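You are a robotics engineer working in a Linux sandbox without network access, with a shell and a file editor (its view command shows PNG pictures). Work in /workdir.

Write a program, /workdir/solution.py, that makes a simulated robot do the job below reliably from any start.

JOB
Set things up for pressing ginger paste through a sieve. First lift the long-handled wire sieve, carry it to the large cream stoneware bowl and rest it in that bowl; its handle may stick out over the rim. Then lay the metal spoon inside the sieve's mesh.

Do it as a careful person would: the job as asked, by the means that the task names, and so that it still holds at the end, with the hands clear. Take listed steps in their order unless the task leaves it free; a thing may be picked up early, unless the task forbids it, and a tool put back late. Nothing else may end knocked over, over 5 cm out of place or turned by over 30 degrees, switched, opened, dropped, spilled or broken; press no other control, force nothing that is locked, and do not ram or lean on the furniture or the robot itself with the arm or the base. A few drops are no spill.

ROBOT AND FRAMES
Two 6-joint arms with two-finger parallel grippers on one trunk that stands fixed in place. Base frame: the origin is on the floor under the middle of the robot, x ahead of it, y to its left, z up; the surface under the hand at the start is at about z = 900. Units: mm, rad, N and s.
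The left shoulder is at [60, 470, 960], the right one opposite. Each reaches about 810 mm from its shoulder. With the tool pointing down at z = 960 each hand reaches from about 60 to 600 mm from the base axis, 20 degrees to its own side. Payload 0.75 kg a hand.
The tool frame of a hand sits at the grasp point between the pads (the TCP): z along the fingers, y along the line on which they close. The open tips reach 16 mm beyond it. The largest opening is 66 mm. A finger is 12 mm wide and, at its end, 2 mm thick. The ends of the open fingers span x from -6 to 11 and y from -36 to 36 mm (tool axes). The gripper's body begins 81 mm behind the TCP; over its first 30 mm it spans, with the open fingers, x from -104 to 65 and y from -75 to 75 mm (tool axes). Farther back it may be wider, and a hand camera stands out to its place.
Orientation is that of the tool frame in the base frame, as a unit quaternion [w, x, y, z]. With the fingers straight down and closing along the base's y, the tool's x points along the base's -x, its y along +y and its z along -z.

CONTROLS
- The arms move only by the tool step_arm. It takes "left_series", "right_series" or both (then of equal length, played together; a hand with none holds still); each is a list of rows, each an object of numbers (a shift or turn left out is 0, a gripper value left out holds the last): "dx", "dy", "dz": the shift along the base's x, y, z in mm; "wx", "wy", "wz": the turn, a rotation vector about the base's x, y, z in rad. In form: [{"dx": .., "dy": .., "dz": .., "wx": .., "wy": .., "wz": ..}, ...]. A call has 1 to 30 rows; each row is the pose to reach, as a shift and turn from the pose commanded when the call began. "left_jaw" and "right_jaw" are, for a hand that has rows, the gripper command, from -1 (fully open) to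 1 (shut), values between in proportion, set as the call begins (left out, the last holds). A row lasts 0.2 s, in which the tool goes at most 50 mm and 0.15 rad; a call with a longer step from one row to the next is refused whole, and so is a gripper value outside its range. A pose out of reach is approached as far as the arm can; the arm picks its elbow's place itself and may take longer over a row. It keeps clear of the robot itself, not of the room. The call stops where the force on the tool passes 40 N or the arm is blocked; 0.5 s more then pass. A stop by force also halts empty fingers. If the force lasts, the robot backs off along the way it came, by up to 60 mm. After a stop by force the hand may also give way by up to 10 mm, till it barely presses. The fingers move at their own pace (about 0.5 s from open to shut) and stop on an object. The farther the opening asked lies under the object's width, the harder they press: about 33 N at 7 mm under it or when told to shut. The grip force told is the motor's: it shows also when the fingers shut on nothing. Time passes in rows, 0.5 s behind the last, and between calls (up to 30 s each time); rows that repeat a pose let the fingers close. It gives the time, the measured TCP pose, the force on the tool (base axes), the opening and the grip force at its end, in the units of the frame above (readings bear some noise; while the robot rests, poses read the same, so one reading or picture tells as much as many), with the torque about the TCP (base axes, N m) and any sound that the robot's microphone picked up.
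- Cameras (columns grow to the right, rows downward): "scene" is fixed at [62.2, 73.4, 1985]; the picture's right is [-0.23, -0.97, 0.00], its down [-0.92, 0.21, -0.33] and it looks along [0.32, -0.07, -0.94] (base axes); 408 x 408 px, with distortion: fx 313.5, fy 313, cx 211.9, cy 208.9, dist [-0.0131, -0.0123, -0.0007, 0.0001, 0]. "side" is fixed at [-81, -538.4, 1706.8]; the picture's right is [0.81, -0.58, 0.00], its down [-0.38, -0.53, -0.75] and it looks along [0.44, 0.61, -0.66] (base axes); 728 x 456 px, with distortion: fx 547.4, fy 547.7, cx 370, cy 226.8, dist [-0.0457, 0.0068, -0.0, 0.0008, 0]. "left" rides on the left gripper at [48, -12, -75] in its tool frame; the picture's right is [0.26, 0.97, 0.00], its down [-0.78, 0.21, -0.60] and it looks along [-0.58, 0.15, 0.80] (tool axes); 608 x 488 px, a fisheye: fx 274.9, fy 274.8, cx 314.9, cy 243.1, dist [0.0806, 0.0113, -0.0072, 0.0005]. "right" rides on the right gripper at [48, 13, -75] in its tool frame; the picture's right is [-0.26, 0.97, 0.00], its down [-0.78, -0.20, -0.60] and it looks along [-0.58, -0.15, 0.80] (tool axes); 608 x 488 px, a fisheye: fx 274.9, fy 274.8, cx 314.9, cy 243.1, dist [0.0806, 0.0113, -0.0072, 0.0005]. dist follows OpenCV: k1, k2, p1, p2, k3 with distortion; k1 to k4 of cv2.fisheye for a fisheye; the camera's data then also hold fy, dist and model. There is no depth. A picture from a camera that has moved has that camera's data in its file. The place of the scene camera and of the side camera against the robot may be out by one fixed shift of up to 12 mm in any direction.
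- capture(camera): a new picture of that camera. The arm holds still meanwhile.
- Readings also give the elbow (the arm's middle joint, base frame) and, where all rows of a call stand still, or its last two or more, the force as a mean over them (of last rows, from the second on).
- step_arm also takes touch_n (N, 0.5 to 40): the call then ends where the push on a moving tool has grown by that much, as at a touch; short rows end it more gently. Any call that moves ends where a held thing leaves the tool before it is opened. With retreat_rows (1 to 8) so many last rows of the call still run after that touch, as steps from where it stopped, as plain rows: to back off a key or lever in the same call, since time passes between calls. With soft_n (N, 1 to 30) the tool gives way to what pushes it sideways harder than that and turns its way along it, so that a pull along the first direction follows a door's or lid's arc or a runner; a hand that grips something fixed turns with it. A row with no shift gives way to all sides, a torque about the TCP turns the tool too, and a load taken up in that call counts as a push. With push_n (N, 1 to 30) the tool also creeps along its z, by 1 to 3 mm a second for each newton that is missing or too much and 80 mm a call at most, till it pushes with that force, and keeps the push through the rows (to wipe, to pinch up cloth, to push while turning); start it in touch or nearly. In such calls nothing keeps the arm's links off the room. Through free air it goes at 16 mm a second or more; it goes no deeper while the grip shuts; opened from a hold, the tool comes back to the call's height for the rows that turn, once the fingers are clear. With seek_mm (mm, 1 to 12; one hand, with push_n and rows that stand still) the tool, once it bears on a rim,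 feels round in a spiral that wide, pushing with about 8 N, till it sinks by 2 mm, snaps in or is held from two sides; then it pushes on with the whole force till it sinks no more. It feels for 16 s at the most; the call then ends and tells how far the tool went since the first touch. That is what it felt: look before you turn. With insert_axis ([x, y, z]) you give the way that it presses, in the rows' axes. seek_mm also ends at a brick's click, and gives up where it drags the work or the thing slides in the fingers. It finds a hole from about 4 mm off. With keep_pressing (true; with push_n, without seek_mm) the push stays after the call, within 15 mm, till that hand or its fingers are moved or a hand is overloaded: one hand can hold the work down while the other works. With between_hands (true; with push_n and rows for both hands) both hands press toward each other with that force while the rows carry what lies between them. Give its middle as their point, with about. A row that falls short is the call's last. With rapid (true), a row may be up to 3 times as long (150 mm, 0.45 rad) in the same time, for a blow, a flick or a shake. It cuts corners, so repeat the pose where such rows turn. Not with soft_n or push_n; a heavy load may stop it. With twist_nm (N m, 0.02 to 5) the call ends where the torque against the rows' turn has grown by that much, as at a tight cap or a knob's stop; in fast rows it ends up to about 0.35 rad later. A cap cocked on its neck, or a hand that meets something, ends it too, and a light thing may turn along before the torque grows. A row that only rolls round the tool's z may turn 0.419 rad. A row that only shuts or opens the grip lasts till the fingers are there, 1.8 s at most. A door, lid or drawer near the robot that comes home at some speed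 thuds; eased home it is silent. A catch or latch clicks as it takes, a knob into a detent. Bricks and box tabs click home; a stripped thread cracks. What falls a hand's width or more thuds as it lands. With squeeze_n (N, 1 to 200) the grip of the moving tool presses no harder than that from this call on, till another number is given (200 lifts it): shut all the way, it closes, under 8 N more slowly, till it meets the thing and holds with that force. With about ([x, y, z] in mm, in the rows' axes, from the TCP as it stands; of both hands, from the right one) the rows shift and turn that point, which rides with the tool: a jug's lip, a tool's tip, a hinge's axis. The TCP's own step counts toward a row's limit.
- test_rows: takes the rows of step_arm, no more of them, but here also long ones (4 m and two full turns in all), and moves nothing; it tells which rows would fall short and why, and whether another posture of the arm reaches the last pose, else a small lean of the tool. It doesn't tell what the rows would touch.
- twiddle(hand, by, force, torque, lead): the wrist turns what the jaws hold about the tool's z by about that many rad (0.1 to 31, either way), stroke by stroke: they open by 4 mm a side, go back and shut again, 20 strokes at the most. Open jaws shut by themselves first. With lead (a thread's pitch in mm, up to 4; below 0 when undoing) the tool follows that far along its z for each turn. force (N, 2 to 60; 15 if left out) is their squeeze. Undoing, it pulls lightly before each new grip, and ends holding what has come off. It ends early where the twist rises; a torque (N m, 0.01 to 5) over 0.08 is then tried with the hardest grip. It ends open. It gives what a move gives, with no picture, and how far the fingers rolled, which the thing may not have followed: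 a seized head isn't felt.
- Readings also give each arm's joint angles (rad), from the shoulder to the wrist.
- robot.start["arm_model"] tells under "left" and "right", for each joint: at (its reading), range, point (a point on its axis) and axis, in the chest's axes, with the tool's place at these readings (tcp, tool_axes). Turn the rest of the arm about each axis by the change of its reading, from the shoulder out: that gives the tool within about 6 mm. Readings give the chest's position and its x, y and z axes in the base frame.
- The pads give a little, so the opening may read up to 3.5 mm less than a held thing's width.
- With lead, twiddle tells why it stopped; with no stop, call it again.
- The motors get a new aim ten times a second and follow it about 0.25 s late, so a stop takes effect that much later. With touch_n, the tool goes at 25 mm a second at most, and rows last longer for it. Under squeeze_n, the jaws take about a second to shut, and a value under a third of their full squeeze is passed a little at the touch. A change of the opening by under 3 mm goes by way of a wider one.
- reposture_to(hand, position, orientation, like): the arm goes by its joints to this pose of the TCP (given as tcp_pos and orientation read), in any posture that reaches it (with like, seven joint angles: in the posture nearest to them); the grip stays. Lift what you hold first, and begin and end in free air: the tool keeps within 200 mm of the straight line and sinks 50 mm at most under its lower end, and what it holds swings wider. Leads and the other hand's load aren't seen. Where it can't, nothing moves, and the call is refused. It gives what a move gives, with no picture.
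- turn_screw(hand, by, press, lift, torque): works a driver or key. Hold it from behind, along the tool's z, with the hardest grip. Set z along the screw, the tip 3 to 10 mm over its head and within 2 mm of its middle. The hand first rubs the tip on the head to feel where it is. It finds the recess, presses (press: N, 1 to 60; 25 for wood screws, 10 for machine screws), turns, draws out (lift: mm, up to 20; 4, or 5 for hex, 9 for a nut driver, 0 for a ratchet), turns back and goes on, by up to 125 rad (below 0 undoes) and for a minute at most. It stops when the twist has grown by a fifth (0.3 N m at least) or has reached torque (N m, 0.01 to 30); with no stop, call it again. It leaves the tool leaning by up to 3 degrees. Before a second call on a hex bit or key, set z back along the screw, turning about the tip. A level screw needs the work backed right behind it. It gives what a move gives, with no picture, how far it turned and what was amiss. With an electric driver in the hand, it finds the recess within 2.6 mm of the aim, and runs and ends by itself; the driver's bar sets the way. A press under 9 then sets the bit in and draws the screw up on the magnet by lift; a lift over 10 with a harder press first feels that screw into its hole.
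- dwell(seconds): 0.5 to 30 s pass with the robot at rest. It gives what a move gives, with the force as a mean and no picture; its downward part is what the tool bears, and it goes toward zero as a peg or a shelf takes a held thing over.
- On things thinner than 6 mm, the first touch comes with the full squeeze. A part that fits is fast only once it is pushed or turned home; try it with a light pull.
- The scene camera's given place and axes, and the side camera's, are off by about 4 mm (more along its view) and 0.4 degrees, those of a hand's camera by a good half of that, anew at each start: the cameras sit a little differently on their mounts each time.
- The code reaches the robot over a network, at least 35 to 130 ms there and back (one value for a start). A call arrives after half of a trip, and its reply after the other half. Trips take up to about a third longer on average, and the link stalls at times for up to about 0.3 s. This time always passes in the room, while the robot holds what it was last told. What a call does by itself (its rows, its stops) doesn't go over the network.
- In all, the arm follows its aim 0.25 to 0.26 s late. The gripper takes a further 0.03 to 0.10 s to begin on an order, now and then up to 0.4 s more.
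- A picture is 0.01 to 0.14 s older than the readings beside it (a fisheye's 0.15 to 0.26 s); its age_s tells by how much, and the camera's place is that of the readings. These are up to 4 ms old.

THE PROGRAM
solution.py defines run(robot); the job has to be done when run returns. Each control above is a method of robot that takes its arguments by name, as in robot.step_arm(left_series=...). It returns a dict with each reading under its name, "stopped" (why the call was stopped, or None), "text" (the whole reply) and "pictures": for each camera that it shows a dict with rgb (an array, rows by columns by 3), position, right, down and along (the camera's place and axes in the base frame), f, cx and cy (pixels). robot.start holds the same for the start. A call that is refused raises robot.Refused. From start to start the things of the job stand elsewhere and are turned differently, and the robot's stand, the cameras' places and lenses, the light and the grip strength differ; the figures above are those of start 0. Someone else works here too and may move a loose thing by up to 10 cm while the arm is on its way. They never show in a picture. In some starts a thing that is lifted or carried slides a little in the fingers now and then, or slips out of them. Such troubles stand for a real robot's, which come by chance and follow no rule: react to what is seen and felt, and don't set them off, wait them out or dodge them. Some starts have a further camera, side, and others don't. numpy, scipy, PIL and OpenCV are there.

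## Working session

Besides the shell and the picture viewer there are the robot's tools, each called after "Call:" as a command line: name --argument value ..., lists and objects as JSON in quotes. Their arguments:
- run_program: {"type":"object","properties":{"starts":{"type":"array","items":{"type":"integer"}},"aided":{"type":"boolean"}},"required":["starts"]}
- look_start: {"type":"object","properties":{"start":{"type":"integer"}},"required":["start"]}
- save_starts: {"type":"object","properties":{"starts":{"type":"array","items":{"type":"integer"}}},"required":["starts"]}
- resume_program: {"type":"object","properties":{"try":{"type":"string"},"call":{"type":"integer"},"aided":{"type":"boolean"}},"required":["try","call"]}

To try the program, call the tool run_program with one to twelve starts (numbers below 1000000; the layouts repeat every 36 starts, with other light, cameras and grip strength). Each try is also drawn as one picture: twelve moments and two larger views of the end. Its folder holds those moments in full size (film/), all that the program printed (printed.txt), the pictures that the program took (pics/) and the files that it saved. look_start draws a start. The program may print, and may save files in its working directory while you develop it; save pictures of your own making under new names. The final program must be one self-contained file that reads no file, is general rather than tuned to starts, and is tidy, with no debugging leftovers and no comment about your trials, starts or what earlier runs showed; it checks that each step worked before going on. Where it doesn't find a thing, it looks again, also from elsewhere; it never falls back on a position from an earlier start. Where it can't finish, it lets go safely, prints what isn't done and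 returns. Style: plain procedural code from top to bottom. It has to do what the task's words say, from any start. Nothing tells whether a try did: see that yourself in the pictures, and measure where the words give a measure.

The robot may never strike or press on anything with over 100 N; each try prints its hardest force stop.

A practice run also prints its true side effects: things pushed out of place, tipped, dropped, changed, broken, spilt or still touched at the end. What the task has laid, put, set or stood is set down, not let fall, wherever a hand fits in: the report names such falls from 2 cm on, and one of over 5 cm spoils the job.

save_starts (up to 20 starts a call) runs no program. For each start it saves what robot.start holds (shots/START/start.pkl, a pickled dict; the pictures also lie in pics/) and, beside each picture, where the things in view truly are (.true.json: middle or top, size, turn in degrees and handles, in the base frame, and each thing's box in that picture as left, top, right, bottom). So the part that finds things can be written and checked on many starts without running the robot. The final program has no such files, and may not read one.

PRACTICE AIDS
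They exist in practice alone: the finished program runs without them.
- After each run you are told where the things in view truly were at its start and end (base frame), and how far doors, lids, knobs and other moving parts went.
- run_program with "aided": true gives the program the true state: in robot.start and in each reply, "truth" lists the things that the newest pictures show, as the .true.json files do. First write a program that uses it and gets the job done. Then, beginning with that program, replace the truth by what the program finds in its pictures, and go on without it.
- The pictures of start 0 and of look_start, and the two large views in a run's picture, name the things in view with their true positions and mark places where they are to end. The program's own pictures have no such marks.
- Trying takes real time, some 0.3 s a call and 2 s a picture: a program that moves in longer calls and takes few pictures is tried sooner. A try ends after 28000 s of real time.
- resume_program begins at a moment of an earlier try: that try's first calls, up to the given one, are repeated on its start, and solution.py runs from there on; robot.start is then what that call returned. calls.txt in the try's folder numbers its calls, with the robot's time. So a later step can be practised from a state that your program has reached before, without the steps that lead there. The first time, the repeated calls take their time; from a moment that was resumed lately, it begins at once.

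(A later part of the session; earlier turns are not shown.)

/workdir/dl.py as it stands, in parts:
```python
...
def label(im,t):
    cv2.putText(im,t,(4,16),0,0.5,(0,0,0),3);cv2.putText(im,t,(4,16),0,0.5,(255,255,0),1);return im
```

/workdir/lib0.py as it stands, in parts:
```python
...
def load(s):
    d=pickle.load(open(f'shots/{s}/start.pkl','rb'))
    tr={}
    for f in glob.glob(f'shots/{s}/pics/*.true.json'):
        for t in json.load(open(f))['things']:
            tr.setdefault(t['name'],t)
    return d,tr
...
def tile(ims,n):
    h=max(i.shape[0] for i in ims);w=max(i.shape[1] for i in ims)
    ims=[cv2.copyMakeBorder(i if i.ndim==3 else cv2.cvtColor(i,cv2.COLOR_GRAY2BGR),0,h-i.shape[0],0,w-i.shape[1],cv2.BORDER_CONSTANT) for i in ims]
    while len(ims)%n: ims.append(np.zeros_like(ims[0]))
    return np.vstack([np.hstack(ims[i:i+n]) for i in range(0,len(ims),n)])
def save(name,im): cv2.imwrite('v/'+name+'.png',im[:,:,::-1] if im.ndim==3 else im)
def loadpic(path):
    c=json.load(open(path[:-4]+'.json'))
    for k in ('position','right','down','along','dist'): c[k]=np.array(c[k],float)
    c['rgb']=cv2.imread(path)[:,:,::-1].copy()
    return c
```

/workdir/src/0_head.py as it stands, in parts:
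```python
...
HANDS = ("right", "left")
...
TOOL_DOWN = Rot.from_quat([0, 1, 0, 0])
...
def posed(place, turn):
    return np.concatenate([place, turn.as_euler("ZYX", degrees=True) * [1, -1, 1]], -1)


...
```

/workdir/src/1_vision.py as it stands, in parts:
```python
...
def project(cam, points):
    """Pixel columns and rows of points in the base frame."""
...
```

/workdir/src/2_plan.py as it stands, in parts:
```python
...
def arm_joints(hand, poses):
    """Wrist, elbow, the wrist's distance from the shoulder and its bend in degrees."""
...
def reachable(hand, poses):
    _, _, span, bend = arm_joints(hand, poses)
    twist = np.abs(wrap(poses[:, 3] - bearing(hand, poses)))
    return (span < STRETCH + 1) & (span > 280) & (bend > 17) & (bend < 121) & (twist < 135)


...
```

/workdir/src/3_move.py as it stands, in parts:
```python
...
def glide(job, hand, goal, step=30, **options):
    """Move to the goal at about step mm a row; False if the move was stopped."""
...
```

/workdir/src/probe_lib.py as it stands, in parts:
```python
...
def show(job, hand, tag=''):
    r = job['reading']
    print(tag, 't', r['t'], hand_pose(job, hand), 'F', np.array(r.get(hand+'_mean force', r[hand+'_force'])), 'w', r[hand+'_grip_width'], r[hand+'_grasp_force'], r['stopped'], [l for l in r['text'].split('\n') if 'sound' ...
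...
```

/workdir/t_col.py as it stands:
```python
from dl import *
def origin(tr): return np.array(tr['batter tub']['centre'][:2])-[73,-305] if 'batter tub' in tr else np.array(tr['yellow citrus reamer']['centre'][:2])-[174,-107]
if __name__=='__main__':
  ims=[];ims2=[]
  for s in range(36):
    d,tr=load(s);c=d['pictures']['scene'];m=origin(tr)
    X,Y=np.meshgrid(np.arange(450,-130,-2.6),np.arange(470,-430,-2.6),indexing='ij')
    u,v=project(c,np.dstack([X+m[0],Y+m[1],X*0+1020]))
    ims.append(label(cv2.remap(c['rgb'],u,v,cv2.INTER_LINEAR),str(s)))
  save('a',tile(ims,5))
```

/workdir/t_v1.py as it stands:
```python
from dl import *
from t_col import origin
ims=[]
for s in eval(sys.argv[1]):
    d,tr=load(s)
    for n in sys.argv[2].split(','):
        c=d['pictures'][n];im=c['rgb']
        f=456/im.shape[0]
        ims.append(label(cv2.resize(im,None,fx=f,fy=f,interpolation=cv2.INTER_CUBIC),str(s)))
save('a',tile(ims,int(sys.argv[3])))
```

Call:
save_starts --starts '[56,57,58,59,60,61,62,63,64,65,66,67,68,69,70,71]'

```text
shots/56: start.pkl, pics/000_scene.true.json, pics/000_right.true.json, pics/000_left.true.json, pics/000_side.true.json
shots/57: start.pkl, pics/000_scene.true.json, pics/000_right.true.json, pics/000_left.true.json, pics/000_side.true.json
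shots/58: start.pkl, pics/000_scene.true.json, pics/000_right.true.json, pics/000_left.true.json, pics/000_side.true.json
shots/59: start.pkl, pics/000_scene.true.json, pics/000_right.true.json, pics/000_left.true.json, pics/000_side.true.json
shots/60: start.pkl, pics/000_scene.true.json, pics/000_right.true.json, pics/000_left.true.json, pics/000_side.true.json
shots/61: start.pkl, pics/000_scene.true.json, pics/000_right.true.json, pics/000_left.true.json, pics/000_side.true.json
shots/62: start.pkl, pics/000_scene.true.json, pics/000_right.true.json, pics/000_left.true.json, pics/000_side.true.json
shots/63: start.pkl, pics/000_scene.true.json, pics/000_right.true.json, pics/000_left.true.json, pics/000_side.true.json
shots/64: start.pkl, pics/000_scene.true.json, pics/000_right.true.json, pics/000_left.true.json, pics/000_side.true.json
shots/65: start.pkl, pics/000_scene.true.json, pics/000_right.true.json, pics/000_left.true.json, pics/000_side.true.json
shots/66: start.pkl, pics/000_scene.true.json, pics/000_right.true.json, pics/000_left.true.json, pics/000_side.true.json
shots/67: start.pkl, pics/000_scene.true.json, pics/000_right.true.json, pics/000_left.true.json, pics/000_side.true.json
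shots/68: start.pkl, pics/000_scene.true.json, pics/000_right.true.json, pics/000_left.true.json, pics/000_side.true.json
shots/69: start.pkl, pics/000_scene.true.json, pics/000_right.true.json, pics/000_left.true.json, pics/000_side.true.json
shots/70: start.pkl, pics/000_scene.true.json, pics/000_right.true.json, pics/000_left.true.json, pics/000_side.true.json
shots/71: start.pkl, pics/000_scene.true.json, pics/000_right.true.json, pics/000_left.true.json, pics/000_side.true.json
```

```bash
cd /workdir && cat > t_v2.py <<'E'
from dl import *
for s in [0,36,1,37,2,38,3,39,14,50]:
    d,tr=load(s);c=d['pictures']['scene'];e=d['pictures']['side']
    print(s,c['position'],c['f'],c['rgb'].shape,e['position'],e['f'],tr['sieve']['centre'],tr['spoon']['centre'],tr['stoneware mixing bowl']['centre'])
names={}
from t_col import origin
for s in range(72):
    d,tr=load(s);m=origin(tr)
    for k,t in tr.items(): names.setdefault(k,[]).append(np.r_[np.array(t['centre'])-[*m,0],t['size'],t['yaw'],t['foot_top_z']])
for k,v in names.items(): print(k,len(v),np.median(v,0),np.std(v,0)[:2])
E
OMP_NUM_THREADS=1 python t_v2.py;  OMP_NUM_THREADS=1 python t_v1.py "range(36,72)" scene 9; python -c "
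import cv2;i=cv2.imread('/workdir/v/a.png');cv2.imwrite('/workdir/v/a.png',cv2.resize(i,None,fx=.5,fy=.5,interpolation=cv2.INTER_AREA))"
```

```text
0 [  62.2   73.4 1985. ] 313.5 (408, 408, 3) [ -81.  -538.4 1706.8] 547.4 [339.0, -202.0, 946.0] [587.0, -62.0, 909.0] [357.0, 147.0, 962.0]
36 [ 260.9  206.9 1994.8] 393.2 (408, 408, 3) [ 631.5  771.3 1575.5] 590.7 [339.0, -202.0, 946.0] [587.0, -62.0, 909.0] [357.0, 147.0, 962.0]
1 [ 411.4  -71.2 2026.8] 509.0 (408, 408, 3) [ 596.3  737.6 1642.2] 559.7 [350.0, -230.0, 946.0] [579.0, -81.0, 909.0] [400.0, 70.0, 962.0]
37 [ 297.8  -20.9 2031.1] 503.5 (408, 408, 3) [ 600.4  680.6 1711. ] 526.6 [350.0, -230.0, 946.0] [579.0, -81.0, 909.0] [400.0, 70.0, 962.0]
2 [ 353.7   76.4 2044.2] 556.6 (408, 408, 3) [-125.1 -508.6 1691.8] 590.7 [400.0, -180.0, 946.0] [569.0, -116.0, 909.0] [450.0, 120.0, 962.0]
38 [ 456.4  -49.9 2044.2] 556.6 (408, 408, 3) [  64.4  563.9 1777.6] 462.8 [400.0, -180.0, 946.0] [569.0, -116.0, 909.0] [450.0, 120.0, 962.0]
3 [ 601.4 -338.2 1996.9] 419.8 (408, 408, 3) [ 633.5  796.4 1579.7] 571.4 [450.0, -30.0, 946.0] [630.0, 70.0, 909.0] [450.0, 309.0, 962.0]
39 [ 443.   116.3 2058.8] 523.4 (408, 408, 3) [ 770.  -521.4 1844.5] 536.0 [450.0, -30.0, 946.0] [630.0, 70.0, 909.0] [450.0, 309.0, 962.0]
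14 [ 421.7  -32.3 2001. ] 476.4 (408, 408, 3) [ 657.3  701.1 1684. ] 590.7 [400.0, -180.0, 946.0] [642.0, -52.0, 909.0] [450.0, 120.0, 962.0]
50 [ 158.4  -81.2 2012.3] 533.1 (408, 408, 3) [ 258.2  582.1 1831.8] 564.1 [400.0, -180.0, 946.0] [642.0, -52.0, 909.0] [450.0, 120.0, 962.0]Traceback (most recent call last):
  File "/workdir/t_v2.py", line 9, in <module>
    for k,t in tr.items(): names.setdefault(k,[]).append(np.r_[np.array(t['centre'])-[*m,0],t['size'],t['yaw'],t['foot_top_z']])
                                                                                            ~^^^^^^^^
KeyError: 'size'
```

View /workdir/v/a.png

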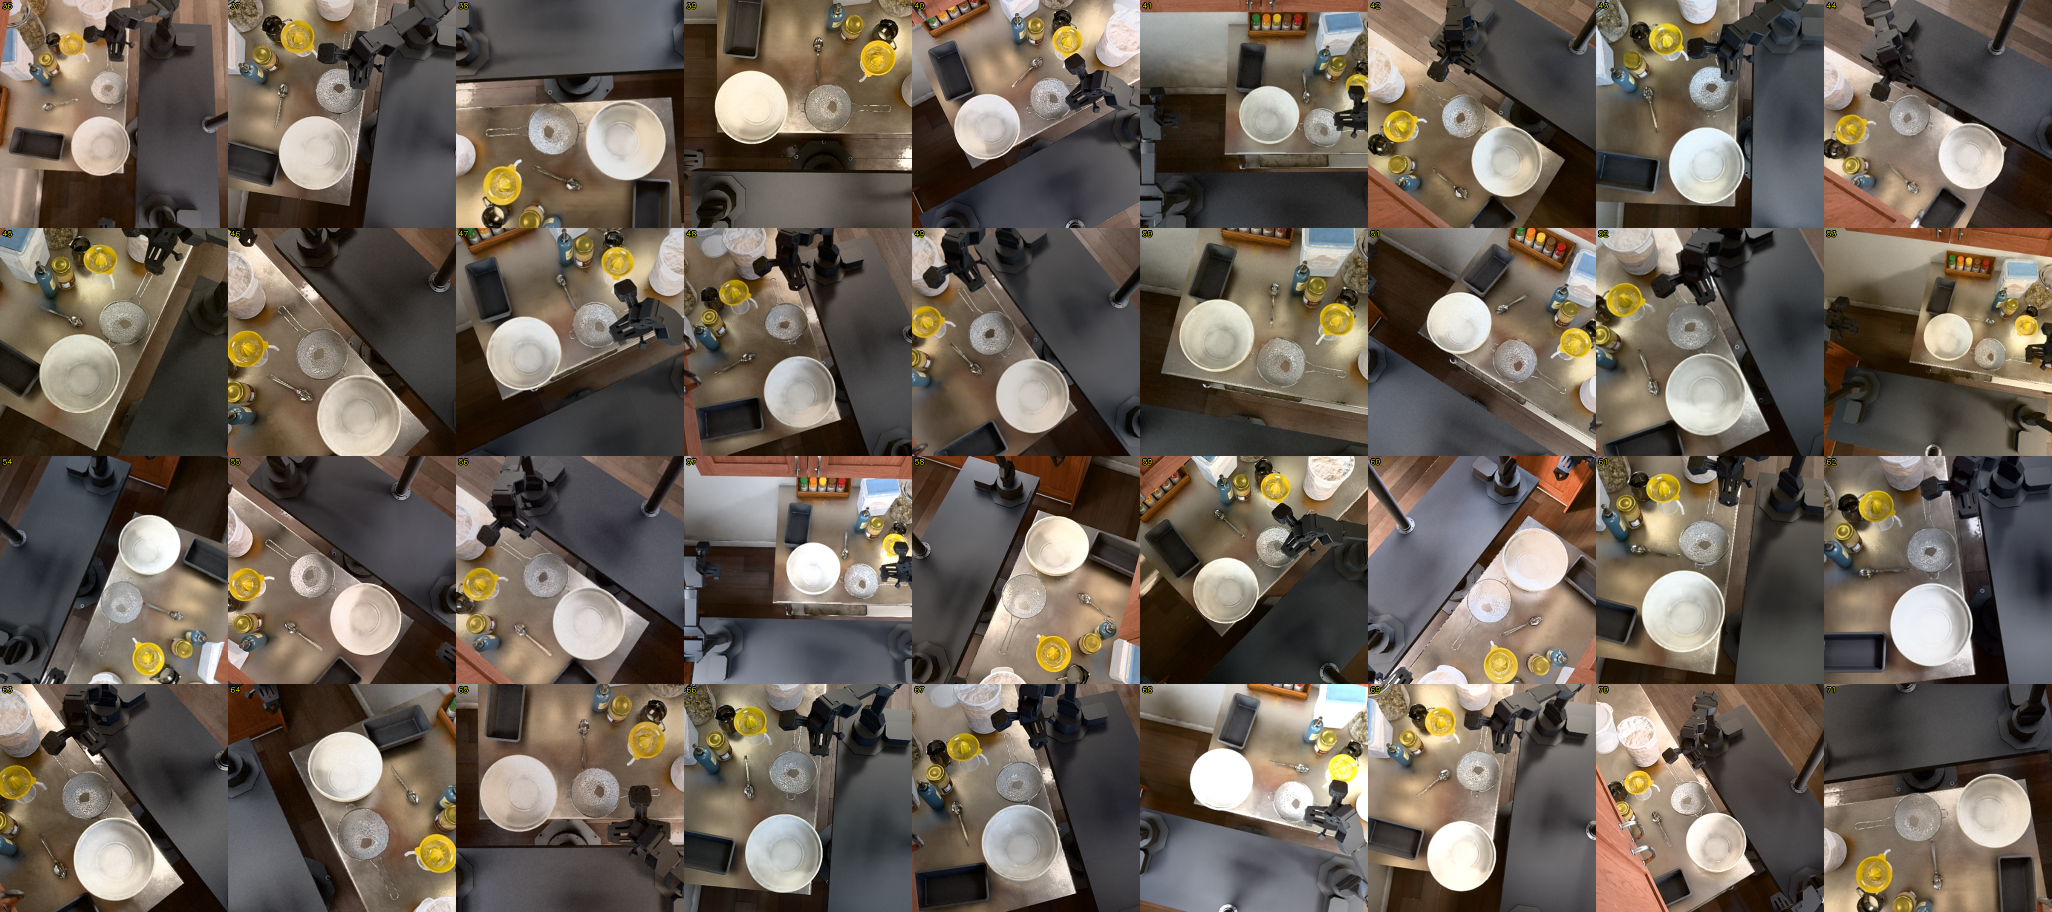

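```bash
cd /workdir && cat > src/probe3.py <<'E'

def run(robot):
    job = dict(robot=robot, reading=robot.start)
    for hand, side in zip(HANDS, (-1, 1)):
        glide(job, hand, np.array([300, 470 * side, 1270, -25 * side, 38, 0.]), 45, **{hand + "_jaw": -1})
        show(job, hand)
    for cam in robot.start['pictures']:
        robot.capture(camera=cam)
E
cat src/0_head.py src/1_vision.py src/2_plan.py src/3_move.py src/probe_lib.py src/probe3.py > solution.py
cat > t_x.py <<'E'
from dl import *
p=np.array([[300,-470,1270,25,38,0.]]);print(arm_joints('right',p),reachable('right',p))
for s in range(72):
    d,tr=load(s);print(s,[ (np.round(d[h+'_tcp_pos']).astype(int).tolist()) for h in HANDS],end=' ')
    for h in HANDS:
        w,x,y,z=d[h+'_orientation'];print(posed(d[h+'_tcp_pos'],Rot.from_quat([x,y,z,w])*TOOL_DOWN)[3:],end='')
    print()
E
python t_x.py | awk 'NR<3 || NR%3==0'
```

```text
(array([[ 188.6, -522. , 1427.4]]), array([[ -34.5, -431.8, 1248.4]]), array([487.5]), array([97.7])) [ True]
0 [[301, -470, 1158], [300, 470, 1158]] [ 0.  -0.3  0. ][ 0.  -0.6  0. ]
1 [[276, -222, 1212], [300, 470, 1158]] [-0.  -0.2 -0.5][-0.1 -0.2  0.1]
4 [[263, -238, 1213], [300, 470, 1158]] [-0.  -0.3 -0.5][ 0.1 -0.3  0.1]
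7 [[298, -193, 1212], [301, 470, 1158]] [ 0.1 -0.5 -0.3][ 0.1 -0.5  0.1]
10 [[300, -470, 1158], [300, 470, 1158]] [ 0.2 -0.3  0. ][-0.  -0.3 -0.1]
13 [[290, -205, 1212], [301, 470, 1158]] [-0.  -0.2 -0.5][-0.2 -0.3 -0.1]
16 [[291, -204, 1212], [300, 469, 1158]] [-0.  -0.3 -0.5][ 0.  -0.5  0. ]
19 [[300, -470, 1158], [300, 470, 1158]] [ 0.  -0.3  0.1][ 0.1 -0.3  0.1]
22 [[300, -470, 1158], [300, 470, 1158]] [-0.1 -0.3 -0.2][ 0.  -0.3  0. ]
25 [[282, -214, 1212], [300, 470, 1158]] [-0.1 -0.3 -0.3][-0.1 -0.5 -0.1]
28 [[300, -470, 1158], [300, 470, 1158]] [-0.2 -0.3  0.1][ 0.  -0.3  0. ]
31 [[269, -231, 1212], [300, 470, 1158]] [-0.  -0.3 -0.5][-0.1 -0.5 -0. ]
34 [[297, -295, 1214], [300, 470, 1158]] [-0.  -0.3 -0.2][ 0.  -0.3  0. ]
37 [[285, -211, 1212], [300, 470, 1158]] [-0.  -0.2 -0.5][-0.1 -0.3 -0.1]
40 [[274, -225, 1212], [300, 470, 1158]] [-0.  -0.2 -0.5][ 0.1 -0.5  0.1]
43 [[299, -191, 1212], [301, 470, 1158]] [ 0.1 -0.3 -0.3][ 0.1 -0.5  0.1]
46 [[300, -470, 1158], [300, 470, 1158]] [ 0.2 -0.3  0.1][-0.  -0.3 -0.1]
49 [[308, -284, 1213], [300, 470, 1158]] [-0.  -0.3 -0.3][-0.1 -0.3 -0.1]
52 [[300, -190, 1212], [300, 470, 1158]] [-0.1 -0.3 -0.5][ 0.  -0.3  0.1]
55 [[301, -470, 1158], [300, 470, 1158]] [ 0.  -0.3  0.1][ 0.1 -0.3  0.1]
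58 [[300, -470, 1158], [300, 471, 1158]] [-0.1 -0.3 -0.1][ 0.  -0.3  0. ]
61 [[276, -222, 1212], [300, 470, 1158]] [ 0.1 -0.3 -0.5][ 0.  -0.3  0. ]
64 [[300, -470, 1158], [300, 470, 1158]] [-0.2 -0.3  0.1][ 0.  -0.3  0. ]
67 [[297, -194, 1212], [300, 470, 1158]] [-0.  -0.3 -0.5][-0.1 -0.5 -0. ]
70 [[290, -203, 1213], [300, 470, 1158]] [-0.  -0.2 -0.3][ 0.  -0.3  0. ]
```

Call:
run_program --starts '[72,73,74,75,76,77,78,79,80,81,82,83]' --aided true

```text
start 72: the program ran to its end; ended at 5 s after 6 calls; force stops 0; side effects: none; picture: runs/012_start72/film.png
truly, at the start (base frame, mm): sieve middle [339.0, -202.0, 946.0], turned -87.0 degrees; stoneware mixing bowl middle [357.0, 147.0, 962.0], turned -174.0 degrees; spoon middle [587.0, -62.0, 909.0], turned 19.0 degrees; yellow citrus reamer middle [524.0, -337.0, 1030.0], turned -90.0 degrees; batter tub lid middle [423.0, -535.0, 1105.0], turned -90.0 degrees; juicer cup middle [516.0, -336.0, 961.0], turned -90.0 degrees; batter tub middle [423.0, -535.0, 1003.0], turned -90.0 degrees; gold jar lid middle [644.0, -253.0, 1022.0], turned -70.0 degrees; hand soap pump middle [675.0, -186.0, 1091.0], slid to -0.0 (shut 0.0, open 12.0); ginger paste jar middle [644.0, -253.0, 962.0], turned -70.0 degrees
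truly, at the end (base frame, mm): sieve middle [339.0, -202.0, 946.0], turned -87.0 degrees; stoneware mixing bowl middle [357.0, 147.0, 962.0], turned -174.0 degrees; spoon middle [587.0, -62.0, 909.0], turned 19.0 degrees; batter tub lid middle [423.0, -535.0, 1105.0], turned -90.0 degrees; batter tub middle [423.0, -535.0, 1003.0], turned -90.0 degrees; yellow citrus reamer middle [524.0, -337.0, 1030.0], turned -90.0 degrees; spare tub lid middle [577.0, -709.0, 1107.0], turned -90.0 degrees; juicer cup middle [516.0, -336.0, 961.0], turned -90.0 degrees
truly, parts that move: hand soap pump slides from 0 (shut) to 12 (open) mm: -0 at the start, -0 to -0 on the way, -0 at the end
 t 2.2 [ 304.3 -474.4 1271.3   24.5   37.7    1. ] F [ 8.  -1.2 12.2] w 66.0 0.1 None []
 t 4.3 [ 302.6  472.3 1264.5  -24.    37.2   -1.6] F [ 0.5 -1.  -6.4] w 66.0 0.0 None []

start 73: the program ran to its end; ended at 5 s after 6 calls; force stops 0; side effects: none; picture: runs/012_start73/film.png
truly, at the start (base frame, mm): sieve middle [350.0, -230.0, 946.0], turned -90.0 degrees; stoneware mixing bowl middle [400.0, 70.0, 962.0], turned -90.0 degrees; spoon middle [579.0, -81.0, 909.0], turned -94.0 degrees; yellow citrus reamer middle [524.0, -337.0, 1030.0], turned -90.0 degrees; batter tub lid middle [423.0, -535.0, 1105.0], turned -90.0 degrees; juicer cup middle [516.0, -336.0, 961.0], turned -90.0 degrees; batter tub middle [423.0, -535.0, 1003.0], turned -90.0 degrees; gold jar lid middle [644.0, -253.0, 1022.0], turned -70.0 degrees; hand soap pump middle [675.0, -186.0, 1091.0], slid to -0.0 (shut 0.0, open 12.0)
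truly, at the end (base frame, mm): sieve middle [350.0, -230.0, 946.0], turned -90.0 degrees; stoneware mixing bowl middle [400.0, 70.0, 962.0], turned -90.0 degrees; spoon middle [579.0, -81.0, 909.0], turned -94.0 degrees; batter tub lid middle [423.0, -535.0, 1105.0], turned -90.0 degrees; batter tub middle [423.0, -535.0, 1003.0], turned -90.0 degrees; yellow citrus reamer middle [524.0, -337.0, 1030.0], turned -90.0 degrees; spare tub lid middle [577.0, -709.0, 1107.0], turned -90.0 degrees; juicer cup middle [516.0, -336.0, 961.0], turned -90.0 degrees
truly, parts that move: hand soap pump slides from 0 (shut) to 12 (open) mm: -0 at the start, -0 to -0 on the way, -0 at the end
 t 2.2 [ 304.2 -474.6 1271.5   24.5   37.7    1.4] F [ 7.3 -0.9 12.2] w 66.1 0.2 None []
 t 4.2 [ 304.3  472.4 1266.3  -23.9   37.2   -1.3] F [ 2.  -2.4 -8.7] w 66.1 0.0 None []

start 74: the program ran to its end; ended at 4 s after 6 calls; force stops 0; side effects: none; picture: runs/012_start74/film.png
truly, at the start (base frame, mm): sieve middle [400.0, -180.0, 946.0], turned -90.0 degrees; stoneware mixing bowl middle [450.0, 120.0, 962.0], turned -90.0 degrees; spoon middle [569.0, -116.0, 909.0], turned 63.0 degrees; batter tub lid middle [473.0, -485.0, 1105.0], turned -90.0 degrees; batter tub middle [473.0, -485.0, 1003.0], turned -90.0 degrees; yellow citrus reamer middle [574.0, -287.0, 1030.0], turned -90.0 degrees; spare tub lid middle [627.0, -659.0, 1107.0], turned -90.0 degrees; juicer cup middle [566.0, -286.0, 961.0], turned -90.0 degrees; spare tub middle [627.0, -662.0, 1004.0], turned -90.0 degrees
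truly, at the end (base frame, mm): sieve middle [400.0, -180.0, 946.0], turned -90.0 degrees; stoneware mixing bowl middle [450.0, 120.0, 962.0], turned -90.0 degrees; spoon middle [569.0, -116.0, 909.0], turned 63.0 degrees; batter tub lid middle [473.0, -485.0, 1105.0], turned -90.0 degrees; batter tub middle [473.0, -485.0, 1003.0], turned -90.0 degrees; spare tub lid middle [627.0, -659.0, 1107.0], turned -90.0 degrees; yellow citrus reamer middle [574.0, -287.0, 1030.0], turned -90.0 degrees
 t 2.0 [ 303.6 -474.3 1264.5   23.7   37.     1.6] F [ 1.6  2.3 -8.5] w 66.0 0.1 None []
 t 4.0 [ 303.1  471.  1263.3  -23.8   37.    -1.5] F [ 1.6 -0.7 -4.9] w 66.0 0.1 None []

start 75: the program ran to its end; ended at 5 s after 6 calls; force stops 0; side effects: none; picture: runs/012_start75/film.png
truly, at the start (base frame, mm): sieve middle [450.0, -30.0, 946.0], turned -90.0 degrees; stoneware mixing bowl middle [450.0, 309.0, 962.0], turned -83.0 degrees; spoon middle [630.0, 70.0, 909.0], turned 0.0 degrees; batter tub lid middle [523.0, -335.0, 1105.0], turned -90.0 degrees; batter tub middle [523.0, -335.0, 1003.0], turned -90.0 degrees; spare tub lid middle [677.0, -509.0, 1107.0], turned -90.0 degrees; spare tub middle [677.0, -512.0, 1004.0], turned -90.0 degrees
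truly, at the end (base frame, mm): sieve middle [450.0, -30.0, 946.0], turned -90.0 degrees; stoneware mixing bowl middle [450.0, 309.0, 962.0], turned -83.0 degrees; spoon middle [630.0, 70.0, 909.0], turned 0.0 degrees; batter tub lid middle [523.0, -335.0, 1105.0], turned -90.0 degrees; batter tub middle [523.0, -335.0, 1003.0], turned -90.0 degrees; spare tub lid middle [677.0, -509.0, 1107.0], turned -90.0 degrees
 t 2.0 [ 304.  -472.9 1263.9   24.    37.2    1.7] F [ 3.9 -0.1 -3.9] w 66.0 0.0 None []
 t 4.4 [ 302.   475.  1273.6  -24.4   38.    -1.3] F [6.6 0.3 9.2] w 66.0 0.1 None []

start 76: the program ran to its end; ended at 4 s after 6 calls; force stops 0; side effects: none; picture: runs/012_start76/film.png
truly, at the start (base frame, mm): sieve middle [350.0, -230.0, 946.0], turned -90.0 degrees; stoneware mixing bowl middle [367.0, 115.0, 962.0], turned 172.0 degrees; spoon middle [515.0, -140.0, 909.0], turned -74.0 degrees; yellow citrus reamer middle [524.0, -337.0, 1030.0], turned -90.0 degrees; batter tub lid middle [423.0, -535.0, 1105.0], turned -90.0 degrees; juicer cup middle [516.0, -337.0, 961.0], turned -90.0 degrees; batter tub middle [423.0, -535.0, 1003.0], turned -90.0 degrees; gold jar lid middle [644.0, -253.0, 1022.0], turned -70.0 degrees; hand soap pump middle [675.0, -186.0, 1091.0], slid to -0.0 (shut 0.0, open 12.0)
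truly, at the end (base frame, mm): sieve middle [350.0, -230.0, 946.0], turned -90.0 degrees; stoneware mixing bowl middle [367.0, 115.0, 962.0], turned 172.0 degrees; spoon middle [515.0, -140.0, 909.0], turned -74.0 degrees; batter tub lid middle [423.0, -535.0, 1105.0], turned -90.0 degrees; batter tub middle [423.0, -535.0, 1003.0], turned -90.0 degrees; yellow citrus reamer middle [524.0, -337.0, 1030.0], turned -90.0 degrees; spare tub lid middle [577.0, -709.0, 1107.0], turned -90.0 degrees; juicer cup middle [516.0, -337.0, 961.0], turned -90.0 degrees
truly, parts that move: hand soap pump slides from 0 (shut) to 12 (open) mm: -0 at the start, -0 to -0 on the way, -0 at the end
 t 2.2 [ 304.4 -473.1 1269.4   24.    38.     1.6] F [ 8.6 -0.3 10.4] w 66.0 0.0 None []
 t 4.2 [ 302.7  474.1 1262.5  -24.    36.9   -1.6] F [ 1.1 -0.3 -7.9] w 66.0 0.0 None []

start 77: the program ran to its end; ended at 5 s after 6 calls; force stops 0; side effects: none; picture: runs/012_start77/film.png
truly, at the start (base frame, mm): sieve middle [350.0, -230.0, 946.0], turned -90.0 degrees; stoneware mixing bowl middle [400.0, 70.0, 962.0], turned -90.0 degrees; spoon middle [582.0, -112.0, 909.0], turned 180.0 degrees; yellow citrus reamer middle [524.0, -337.0, 1030.0], turned -90.0 degrees; juicer cup middle [516.0, -337.0, 961.0], turned -90.0 degrees; batter tub lid middle [423.0, -535.0, 1105.0], turned -90.0 degrees; gold jar lid middle [644.0, -253.0, 1022.0], turned -70.0 degrees; hand soap pump middle [675.0, -186.0, 1091.0], slid to -0.0 (shut 0.0, open 12.0); batter tub middle [423.0, -535.0, 1003.0], turned -90.0 degrees; ginger paste jar middle [644.0, -253.0, 962.0], turned -70.0 degrees
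truly, at the end (base frame, mm): sieve middle [350.0, -230.0, 946.0], turned -90.0 degrees; stoneware mixing bowl middle [400.0, 70.0, 962.0], turned -90.0 degrees; spoon middle [582.0, -112.0, 909.0], turned 180.0 degrees; batter tub lid middle [423.0, -535.0, 1105.0], turned -90.0 degrees; batter tub middle [423.0, -535.0, 1003.0], turned -90.0 degrees; yellow citrus reamer middle [524.0, -337.0, 1030.0], turned -90.0 degrees; spare tub lid middle [577.0, -709.0, 1107.0], turned -90.0 degrees; juicer cup middle [516.0, -337.0, 961.0], turned -90.0 degrees
truly, parts that move: hand soap pump slides from 0 (shut) to 12 (open) mm: -0 at the start, -0 to -0 on the way, -0 at the end
 t 2.4 [ 302.4 -475.6 1272.7   24.6   38.     1.3] F [ 7.5 -0.2 11.7] w 66.1 0.0 None []
 t 4.4 [ 304.1  471.7 1264.   -23.9   37.1   -1.4] F [ 1.3 -2.4 -7.4] w 66.1 0.0 None []

start 78: the program ran to its end; ended at 4 s after 6 calls; force stops 0; side effects: none; picture: runs/012_start78/film.png
truly, at the start (base frame, mm): sieve middle [400.0, -280.0, 946.0], turned -90.0 degrees; stoneware mixing bowl middle [450.0, 20.0, 962.0], turned -90.0 degrees; spoon middle [647.0, -118.0, 909.0], turned 85.0 degrees; yellow citrus reamer middle [574.0, -387.0, 1030.0], turned -90.0 degrees; batter tub lid middle [473.0, -585.0, 1105.0], turned -90.0 degrees; juicer cup middle [566.0, -387.0, 961.0], turned -90.0 degrees; batter tub middle [473.0, -585.0, 1003.0], turned -90.0 degrees; gold jar lid middle [694.0, -303.0, 1022.0], turned -70.0 degrees; hand soap pump middle [725.0, -236.0, 1091.0], slid to -0.0 (shut 0.0, open 12.0)
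truly, at the end (base frame, mm): sieve middle [400.0, -280.0, 946.0], turned -90.0 degrees; stoneware mixing bowl middle [450.0, 20.0, 962.0], turned -90.0 degrees; spoon middle [647.0, -118.0, 909.0], turned 85.0 degrees; batter tub lid middle [473.0, -585.0, 1105.0], turned -90.0 degrees; batter tub middle [473.0, -585.0, 1003.0], turned -90.0 degrees; yellow citrus reamer middle [574.0, -387.0, 1030.0], turned -90.0 degrees; juicer cup middle [566.0, -387.0, 961.0], turned -90.0 degrees
truly, parts that move: hand soap pump slides from 0 (shut) to 12 (open) mm: -0 at the start, -0 to -0 on the way, -0 at the end
 t 2.0 [ 304.5 -473.4 1270.5   24.4   37.8    1. ] F [ 9.4 -1.  12.7] w 65.9 0.1 None []
 t 4.0 [ 303.9  472.1 1265.1  -23.8   37.2   -1.8] F [ 2.8 -2.1 -7.2] w 65.9 0.0 None []

start 79: the program ran to its end; ended at 5 s after 6 calls; force stops 0; side effects: none; picture: runs/012_start79/film.png
truly, at the start (base frame, mm): sieve middle [350.0, -230.0, 946.0], turned -90.0 degrees; stoneware mixing bowl middle [360.0, 114.0, 962.0], turned -86.0 degrees; spoon middle [585.0, -90.0, 909.0], turned -74.0 degrees; yellow citrus reamer middle [524.0, -337.0, 1030.0], turned -90.0 degrees; juicer cup middle [516.0, -336.0, 961.0], turned -90.0 degrees; batter tub lid middle [423.0, -535.0, 1105.0], turned -90.0 degrees; hand soap pump middle [675.0, -186.0, 1091.0], slid to -0.0 (shut 0.0, open 12.0); gold jar lid middle [644.0, -253.0, 1022.0], turned -70.0 degrees; batter tub middle [423.0, -535.0, 1003.0], turned -90.0 degrees; ginger paste jar middle [644.0, -253.0, 962.0], turned -70.0 degrees
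truly, at the end (base frame, mm): sieve middle [350.0, -230.0, 946.0], turned -90.0 degrees; stoneware mixing bowl middle [360.0, 114.0, 962.0], turned -86.0 degrees; spoon middle [585.0, -90.0, 909.0], turned -74.0 degrees; batter tub lid middle [423.0, -535.0, 1105.0], turned -90.0 degrees; batter tub middle [423.0, -535.0, 1003.0], turned -90.0 degrees; yellow citrus reamer middle [524.0, -337.0, 1030.0], turned -90.0 degrees; spare tub lid middle [577.0, -709.0, 1107.0], turned -90.0 degrees; juicer cup middle [516.0, -336.0, 961.0], turned -90.0 degrees; spare tub middle [577.0, -712.0, 1004.0], turned -90.0 degrees
truly, parts that move: hand soap pump slides from 0 (shut) to 12 (open) mm: -0 at the start, -0 to -0 on the way, -0 at the end
 t 2.4 [ 307.2 -473.9 1272.5   24.2   38.     1.8] F [10.  -1.  11.8] w 66.0 0.1 None []
 t 4.4 [ 303.1  471.  1264.2  -24.    37.3   -1.4] F [ 1.8 -0.8 -3.2] w 66.0 0.0 None []

start 80: the program ran to its end; ended at 5 s after 6 calls; force stops 0; side effects: none; picture: runs/012_start80/film.png
truly, at the start (base frame, mm): sieve middle [350.0, -230.0, 946.0], turned -90.0 degrees; stoneware mixing bowl middle [375.0, 138.0, 962.0], turned 83.0 degrees; spoon middle [592.0, -68.0, 909.0], turned 78.0 degrees; yellow citrus reamer middle [524.0, -337.0, 1030.0], turned -90.0 degrees; batter tub lid middle [423.0, -535.0, 1105.0], turned -90.0 degrees; juicer cup middle [516.0, -337.0, 961.0], turned -90.0 degrees; batter tub middle [423.0, -535.0, 1003.0], turned -90.0 degrees; gold jar lid middle [644.0, -253.0, 1022.0], turned -70.0 degrees; hand soap pump middle [675.0, -186.0, 1091.0], slid to -0.0 (shut 0.0, open 12.0)
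truly, at the end (base frame, mm): sieve middle [350.0, -230.0, 946.0], turned -90.0 degrees; stoneware mixing bowl middle [375.0, 138.0, 962.0], turned 83.0 degrees; spoon middle [592.0, -68.0, 909.0], turned 78.0 degrees; batter tub lid middle [423.0, -535.0, 1105.0], turned -90.0 degrees; batter tub middle [423.0, -535.0, 1003.0], turned -90.0 degrees; yellow citrus reamer middle [524.0, -337.0, 1030.0], turned -90.0 degrees; spare tub lid middle [577.0, -709.0, 1107.0], turned -90.0 degrees; juicer cup middle [516.0, -337.0, 961.0], turned -90.0 degrees
truly, parts that move: hand soap pump slides from 0 (shut) to 12 (open) mm: -0 at the start, -0 to -0 on the way, -0 at the end
 t 2.3 [ 302.7 -472.1 1272.1   24.2   37.9    1.2] F [ 9.1 -1.  11.4] w 66.1 0.1 None []
 t 4.3 [ 305.9  471.9 1263.   -24.    37.1   -1.7] F [ 2.2 -0.8 -5.9] w 66.1 0.0 None []

start 81: the program ran to its end; ended at 4 s after 6 calls; force stops 0; side effects: none; picture: runs/012_start81/film.png
truly, at the start (base frame, mm): sieve middle [350.0, -280.0, 946.0], turned -90.0 degrees; stoneware mixing bowl middle [400.0, 20.0, 962.0], turned -90.0 degrees; spoon middle [588.0, -164.0, 909.0], turned 179.0 degrees; yellow citrus reamer middle [524.0, -387.0, 1030.0], turned -90.0 degrees; juicer cup middle [516.0, -387.0, 961.0], turned -90.0 degrees; batter tub lid middle [423.0, -585.0, 1105.0], turned -90.0 degrees; hand soap pump middle [675.0, -236.0, 1091.0], slid to -0.0 (shut 0.0, open 12.0); gold jar lid middle [644.0, -303.0, 1022.0], turned -70.0 degrees; batter tub middle [423.0, -585.0, 1003.0], turned -90.0 degrees
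truly, at the end (base frame, mm): sieve middle [350.0, -280.0, 946.0], turned -90.0 degrees; stoneware mixing bowl middle [400.0, 20.0, 962.0], turned -90.0 degrees; spoon middle [588.0, -164.0, 909.0], turned 179.0 degrees; batter tub lid middle [423.0, -585.0, 1105.0], turned -90.0 degrees; batter tub middle [423.0, -585.0, 1003.0], turned -90.0 degrees; yellow citrus reamer middle [524.0, -387.0, 1030.0], turned -90.0 degrees; juicer cup middle [516.0, -387.0, 961.0], turned -90.0 degrees; spare tub lid middle [577.0, -759.0, 1107.0], turned -90.0 degrees
truly, parts that move: hand soap pump slides from 0 (shut) to 12 (open) mm: -0 at the start, -0 to -0 on the way, -0 at the end
 t 2.2 [ 301.6 -477.  1272.7   24.2   38.     1.5] F [ 7.9 -0.1 11.3] w 66.0 0.0 None []
 t 4.1 [ 302.7  469.5 1263.4  -24.    37.1   -1.3] F [-0.3 -0.9 -8.3] w 66.0 0.1 None []

start 82: the program ran to its end; ended at 4 s after 6 calls; force stops 0; side effects: none; picture: runs/012_start82/film.png
truly, at the start (base frame, mm): sieve middle [350.0, -130.0, 946.0], turned -90.0 degrees; stoneware mixing bowl middle [400.0, 170.0, 962.0], turned -90.0 degrees; spoon middle [509.0, -68.0, 909.0], turned 110.0 degrees; batter tub lid middle [423.0, -435.0, 1105.0], turned -90.0 degrees; batter tub middle [423.0, -435.0, 1003.0], turned -90.0 degrees; spare tub lid middle [577.0, -609.0, 1107.0], turned -90.0 degrees; spare tub middle [577.0, -612.0, 1004.0], turned -90.0 degrees; yellow citrus reamer middle [524.0, -237.0, 1030.0], turned -90.0 degrees; juicer cup middle [516.0, -236.0, 961.0], turned -90.0 degrees; steel milk jug middle [619.0, -286.0, 947.0], turned -150.0 degrees
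truly, at the end (base frame, mm): sieve middle [350.0, -130.0, 946.0], turned -90.0 degrees; stoneware mixing bowl middle [400.0, 170.0, 962.0], turned -90.0 degrees; spoon middle [509.0, -68.0, 909.0], turned 110.0 degrees; batter tub lid middle [423.0, -435.0, 1105.0], turned -90.0 degrees; batter tub middle [423.0, -435.0, 1003.0], turned -90.0 degrees; spare tub lid middle [577.0, -609.0, 1107.0], turned -90.0 degrees; spare tub middle [577.0, -612.0, 1004.0], turned -90.0 degrees; yellow citrus reamer middle [524.0, -237.0, 1030.0], turned -90.0 degrees
 t 2.0 [ 302.1 -473.2 1262.9   23.8   37.1    1.5] F [-0.1  1.3 -7.1] w 66.0 0.0 None []
 t 4.1 [ 304.7  472.5 1265.2  -24.1   37.    -1.4] F [ 3.4 -0.9 -5.8] w 66.0 0.1 None []

start 83: the program ran to its end; ended at 5 s after 6 calls; force stops 0; side effects: none; picture: runs/012_start83/film.png
truly, at the start (base frame, mm): sieve middle [400.0, -230.0, 946.0], turned -90.0 degrees; stoneware mixing bowl middle [406.0, 114.0, 962.0], turned -87.0 degrees; spoon middle [580.0, -130.0, 909.0], turned 0.0 degrees; yellow citrus reamer middle [574.0, -337.0, 1030.0], turned -90.0 degrees; juicer cup middle [566.0, -337.0, 961.0], turned -90.0 degrees; batter tub lid middle [473.0, -535.0, 1105.0], turned -90.0 degrees; gold jar lid middle [694.0, -253.0, 1022.0], turned -70.0 degrees; hand soap pump middle [725.0, -186.0, 1091.0], slid to -0.0 (shut 0.0, open 12.0); batter tub middle [473.0, -535.0, 1003.0], turned -90.0 degrees
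truly, at the end (base frame, mm): sieve middle [400.0, -230.0, 946.0], turned -90.0 degrees; stoneware mixing bowl middle [406.0, 114.0, 962.0], turned -87.0 degrees; spoon middle [580.0, -130.0, 909.0], turned 0.0 degrees; batter tub lid middle [473.0, -535.0, 1105.0], turned -90.0 degrees; batter tub middle [473.0, -535.0, 1003.0], turned -90.0 degrees; yellow citrus reamer middle [574.0, -337.0, 1030.0], turned -90.0 degrees; spare tub lid middle [627.0, -709.0, 1107.0], turned -90.0 degrees; juicer cup middle [566.0, -337.0, 961.0], turned -90.0 degrees
truly, parts that move: hand soap pump slides from 0 (shut) to 12 (open) mm: -0 at the start, -0 to -0 on the way, -0 at the end
 t 2.5 [ 304.3 -474.4 1272.7   24.2   37.9    1.6] F [ 9.  -0.2 11.7] w 66.0 0.1 None []
 t 4.5 [ 303.8  472.4 1264.6  -23.7   37.    -1.7] F [ 2.9 -1.4 -9.2] w 66.0 0.0 None []
```

```bash
cd /workdir && ls runs/012_start72/pics
cat > t_v3.py <<'E'
from dl import *
ims=[]
for s in eval(sys.argv[1]):
    for n in sys.argv[2].split(','):
        c=loadpic(sorted(glob.glob(f'runs/012_start{s}/pics/*_{n}.png'))[-1]);im=c['rgb']
        f=456/im.shape[0]
        ims.append(label(cv2.resize(im,None,fx=f,fy=f,interpolation=cv2.INTER_CUBIC),str(s)))
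save('a',tile(ims,int(sys.argv[3])))
E
python t_v3.py "[72,75,78]" scene,right,left 3
```

```text
000_left.json
000_left.png
000_right.json
000_right.png
000_scene.json
000_scene.png
000_side.json
000_side.png
003_scene.json
003_scene.png
004_right.json
004_right.png
005_left.json
005_left.png
006_side.json
006_side.png
```

View /workdir/v/a.png

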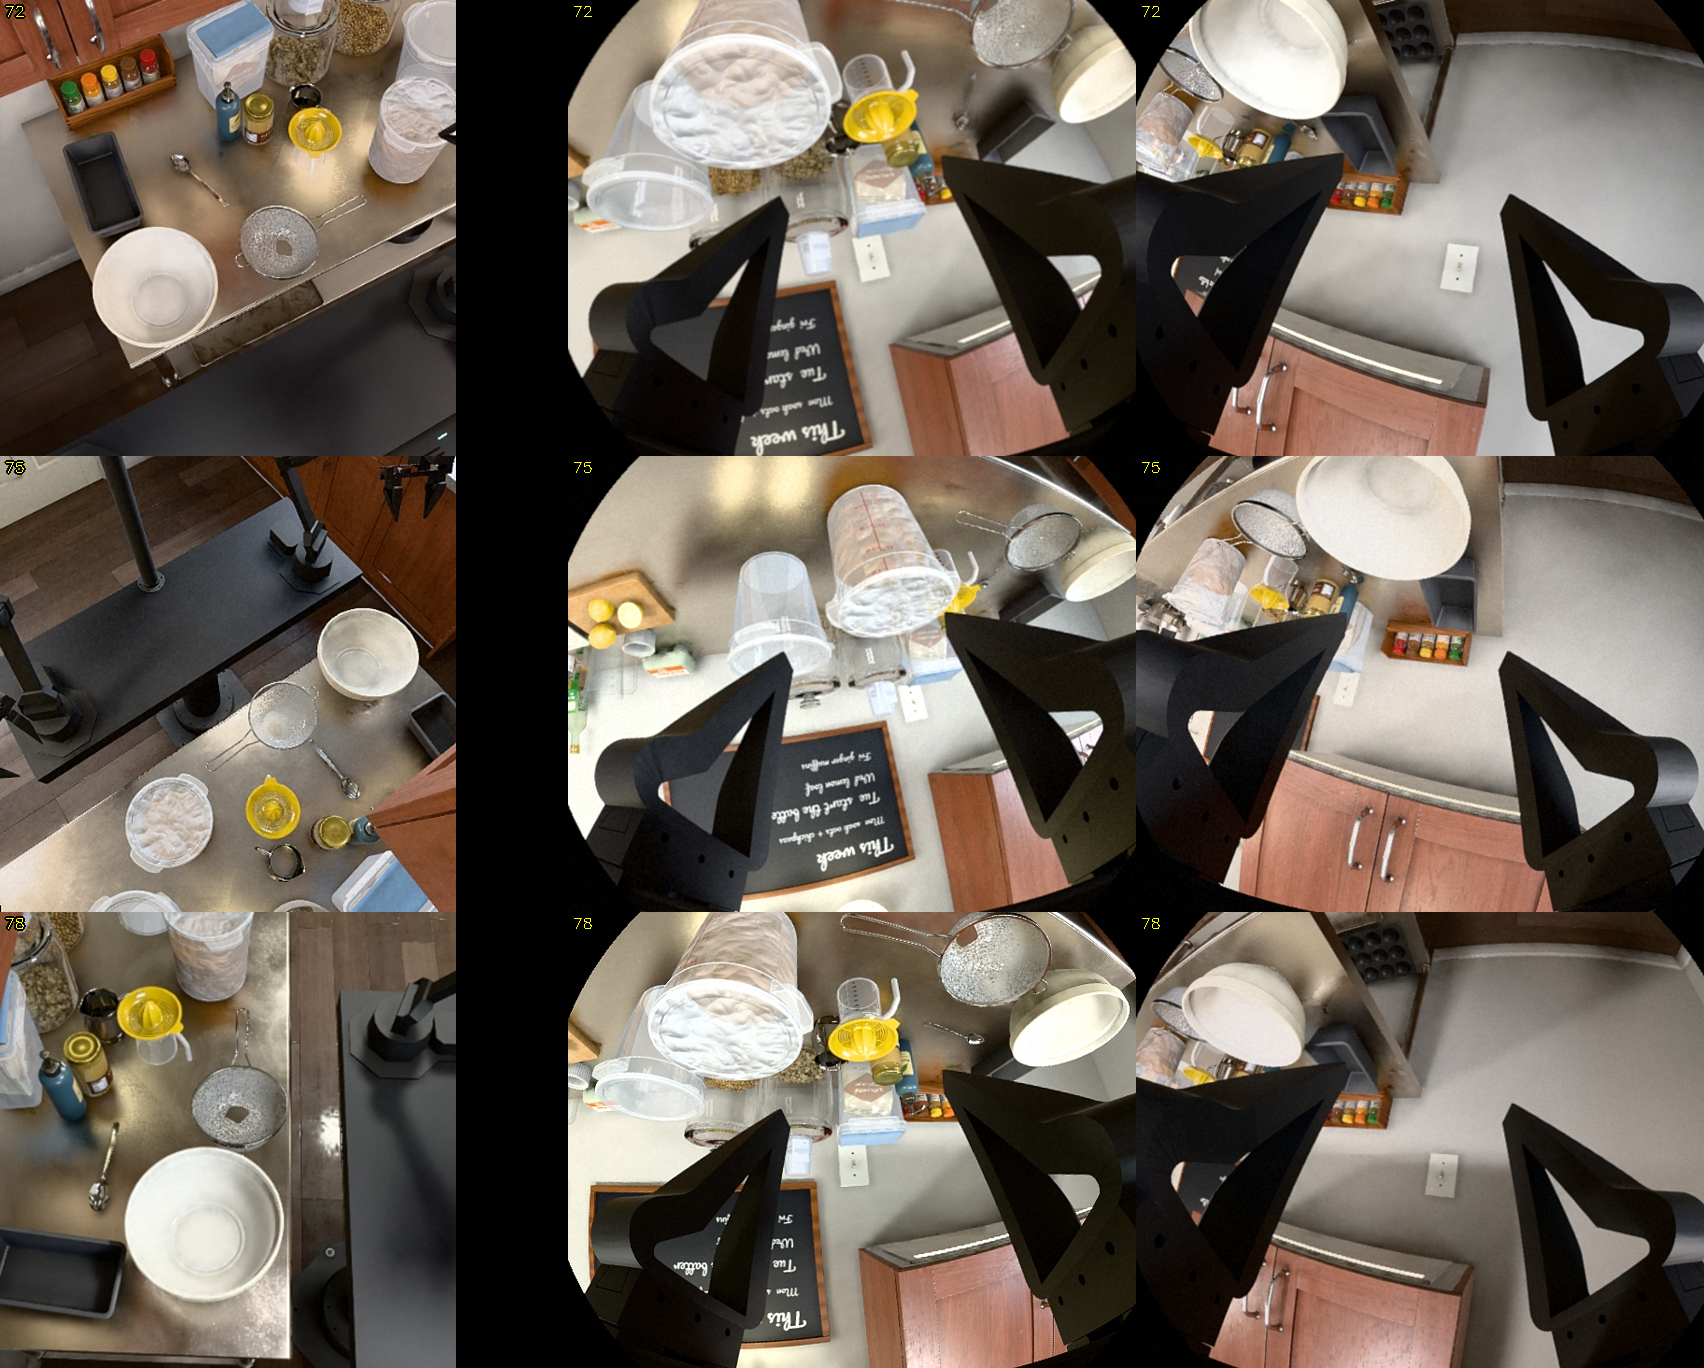

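```bash
cd /workdir && cat > t_v2.py <<'E'
from dl import *
names={}
from t_col import origin
for s in range(72):
    d,tr=load(s);m=origin(tr)
    for k,t in tr.items():
        if 'size' in t: names.setdefault(k,[]).append(np.r_[np.array(t['centre'])-[*m,0],t['size'],t['yaw'],t['foot_top_z']])
for k,v in names.items(): print(k,len(v),np.median(v,0),np.std(v,0)[:2])
# rectified at several heights for a good start
ims=[]
for s,cam in ((72,'scene'),(78,'scene')):
  c=loadpic(sorted(glob.glob(f'runs/012_start{s}/pics/*_{cam}.png'))[-1]);d,tr=load(s%36);m=origin(tr)
  for z in (900,968,1025):
    X,Y=np.meshgrid(np.arange(500,-130,-1.5),np.arange(500,-430,-1.5),indexing='ij')
    u,v=project(c,np.dstack([X+m[0],Y+m[1],X*0+z]))
    im=cv2.remap(c['rgb'],u,v,cv2.INTER_CUBIC)
    for g in range(-400,501,100):
        im[:,int((500-g)/1.5)][::4]=(0,255,0)
        if g>-130: im[int((500-g)/1.5)][::4]=(0,255,0)
    ims.append(label(im,f'{s} {z}'))
save('a',tile(ims,3))
E
OMP_NUM_THREADS=1 python t_v2.py
```

```text
sieve 72 [  0.   0. 946. 347. 170.  93. -90. 900. 993.] [1.8 4.6]
stoneware mixing bowl 72 [  26.  325.  962.  260.  256.  125.  -90.  900. 1025.] [19.4 28.4]
spoon 72 [217.5 123.  909.  189.   39.   18.    0.  900.  918. ] [34.3 35.8]
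batter tub lid 72 [  73. -305. 1105.  180.  180.    7.  -90. 1102. 1108.] [0. 0.]
batter tub 71 [  73. -305. 1003.  203.  173.  206.  -90.  900. 1106.] [0. 0.]
yellow citrus reamer 70 [ 174. -107. 1030.  123.  128.   50.  -90. 1004. 1055.] [0. 0.]
juicer cup 70 [ 166. -106.  961.  121.  140.  121.  -90.  900. 1021.] [0.  0.5]
spare tub lid 22 [ 227. -479. 1107.  201.  195.    7.  -90. 1104. 1110.] [0. 0.]
spare tub 22 [ 227. -482. 1004.  188.  218.  208.  -90.  900. 1108.] [0. 0.]
steel milk jug 16 [ 269. -156.  947.  120.   89.   94. -150.  900.  994.] [0. 0.]
gold jar lid 48 [ 294.  -23. 1022.   69.   69.   11.  -70. 1017. 1028.] [0. 0.]
ginger paste jar 26 [ 294.  -23.  962.   75.   75.  125.  -70.  900. 1025.] [0. 0.]
hand soap bottle 3 [ 333.   40.  986.   58.   58.  171.  -65.  900. 1071.] [0. 0.]
```

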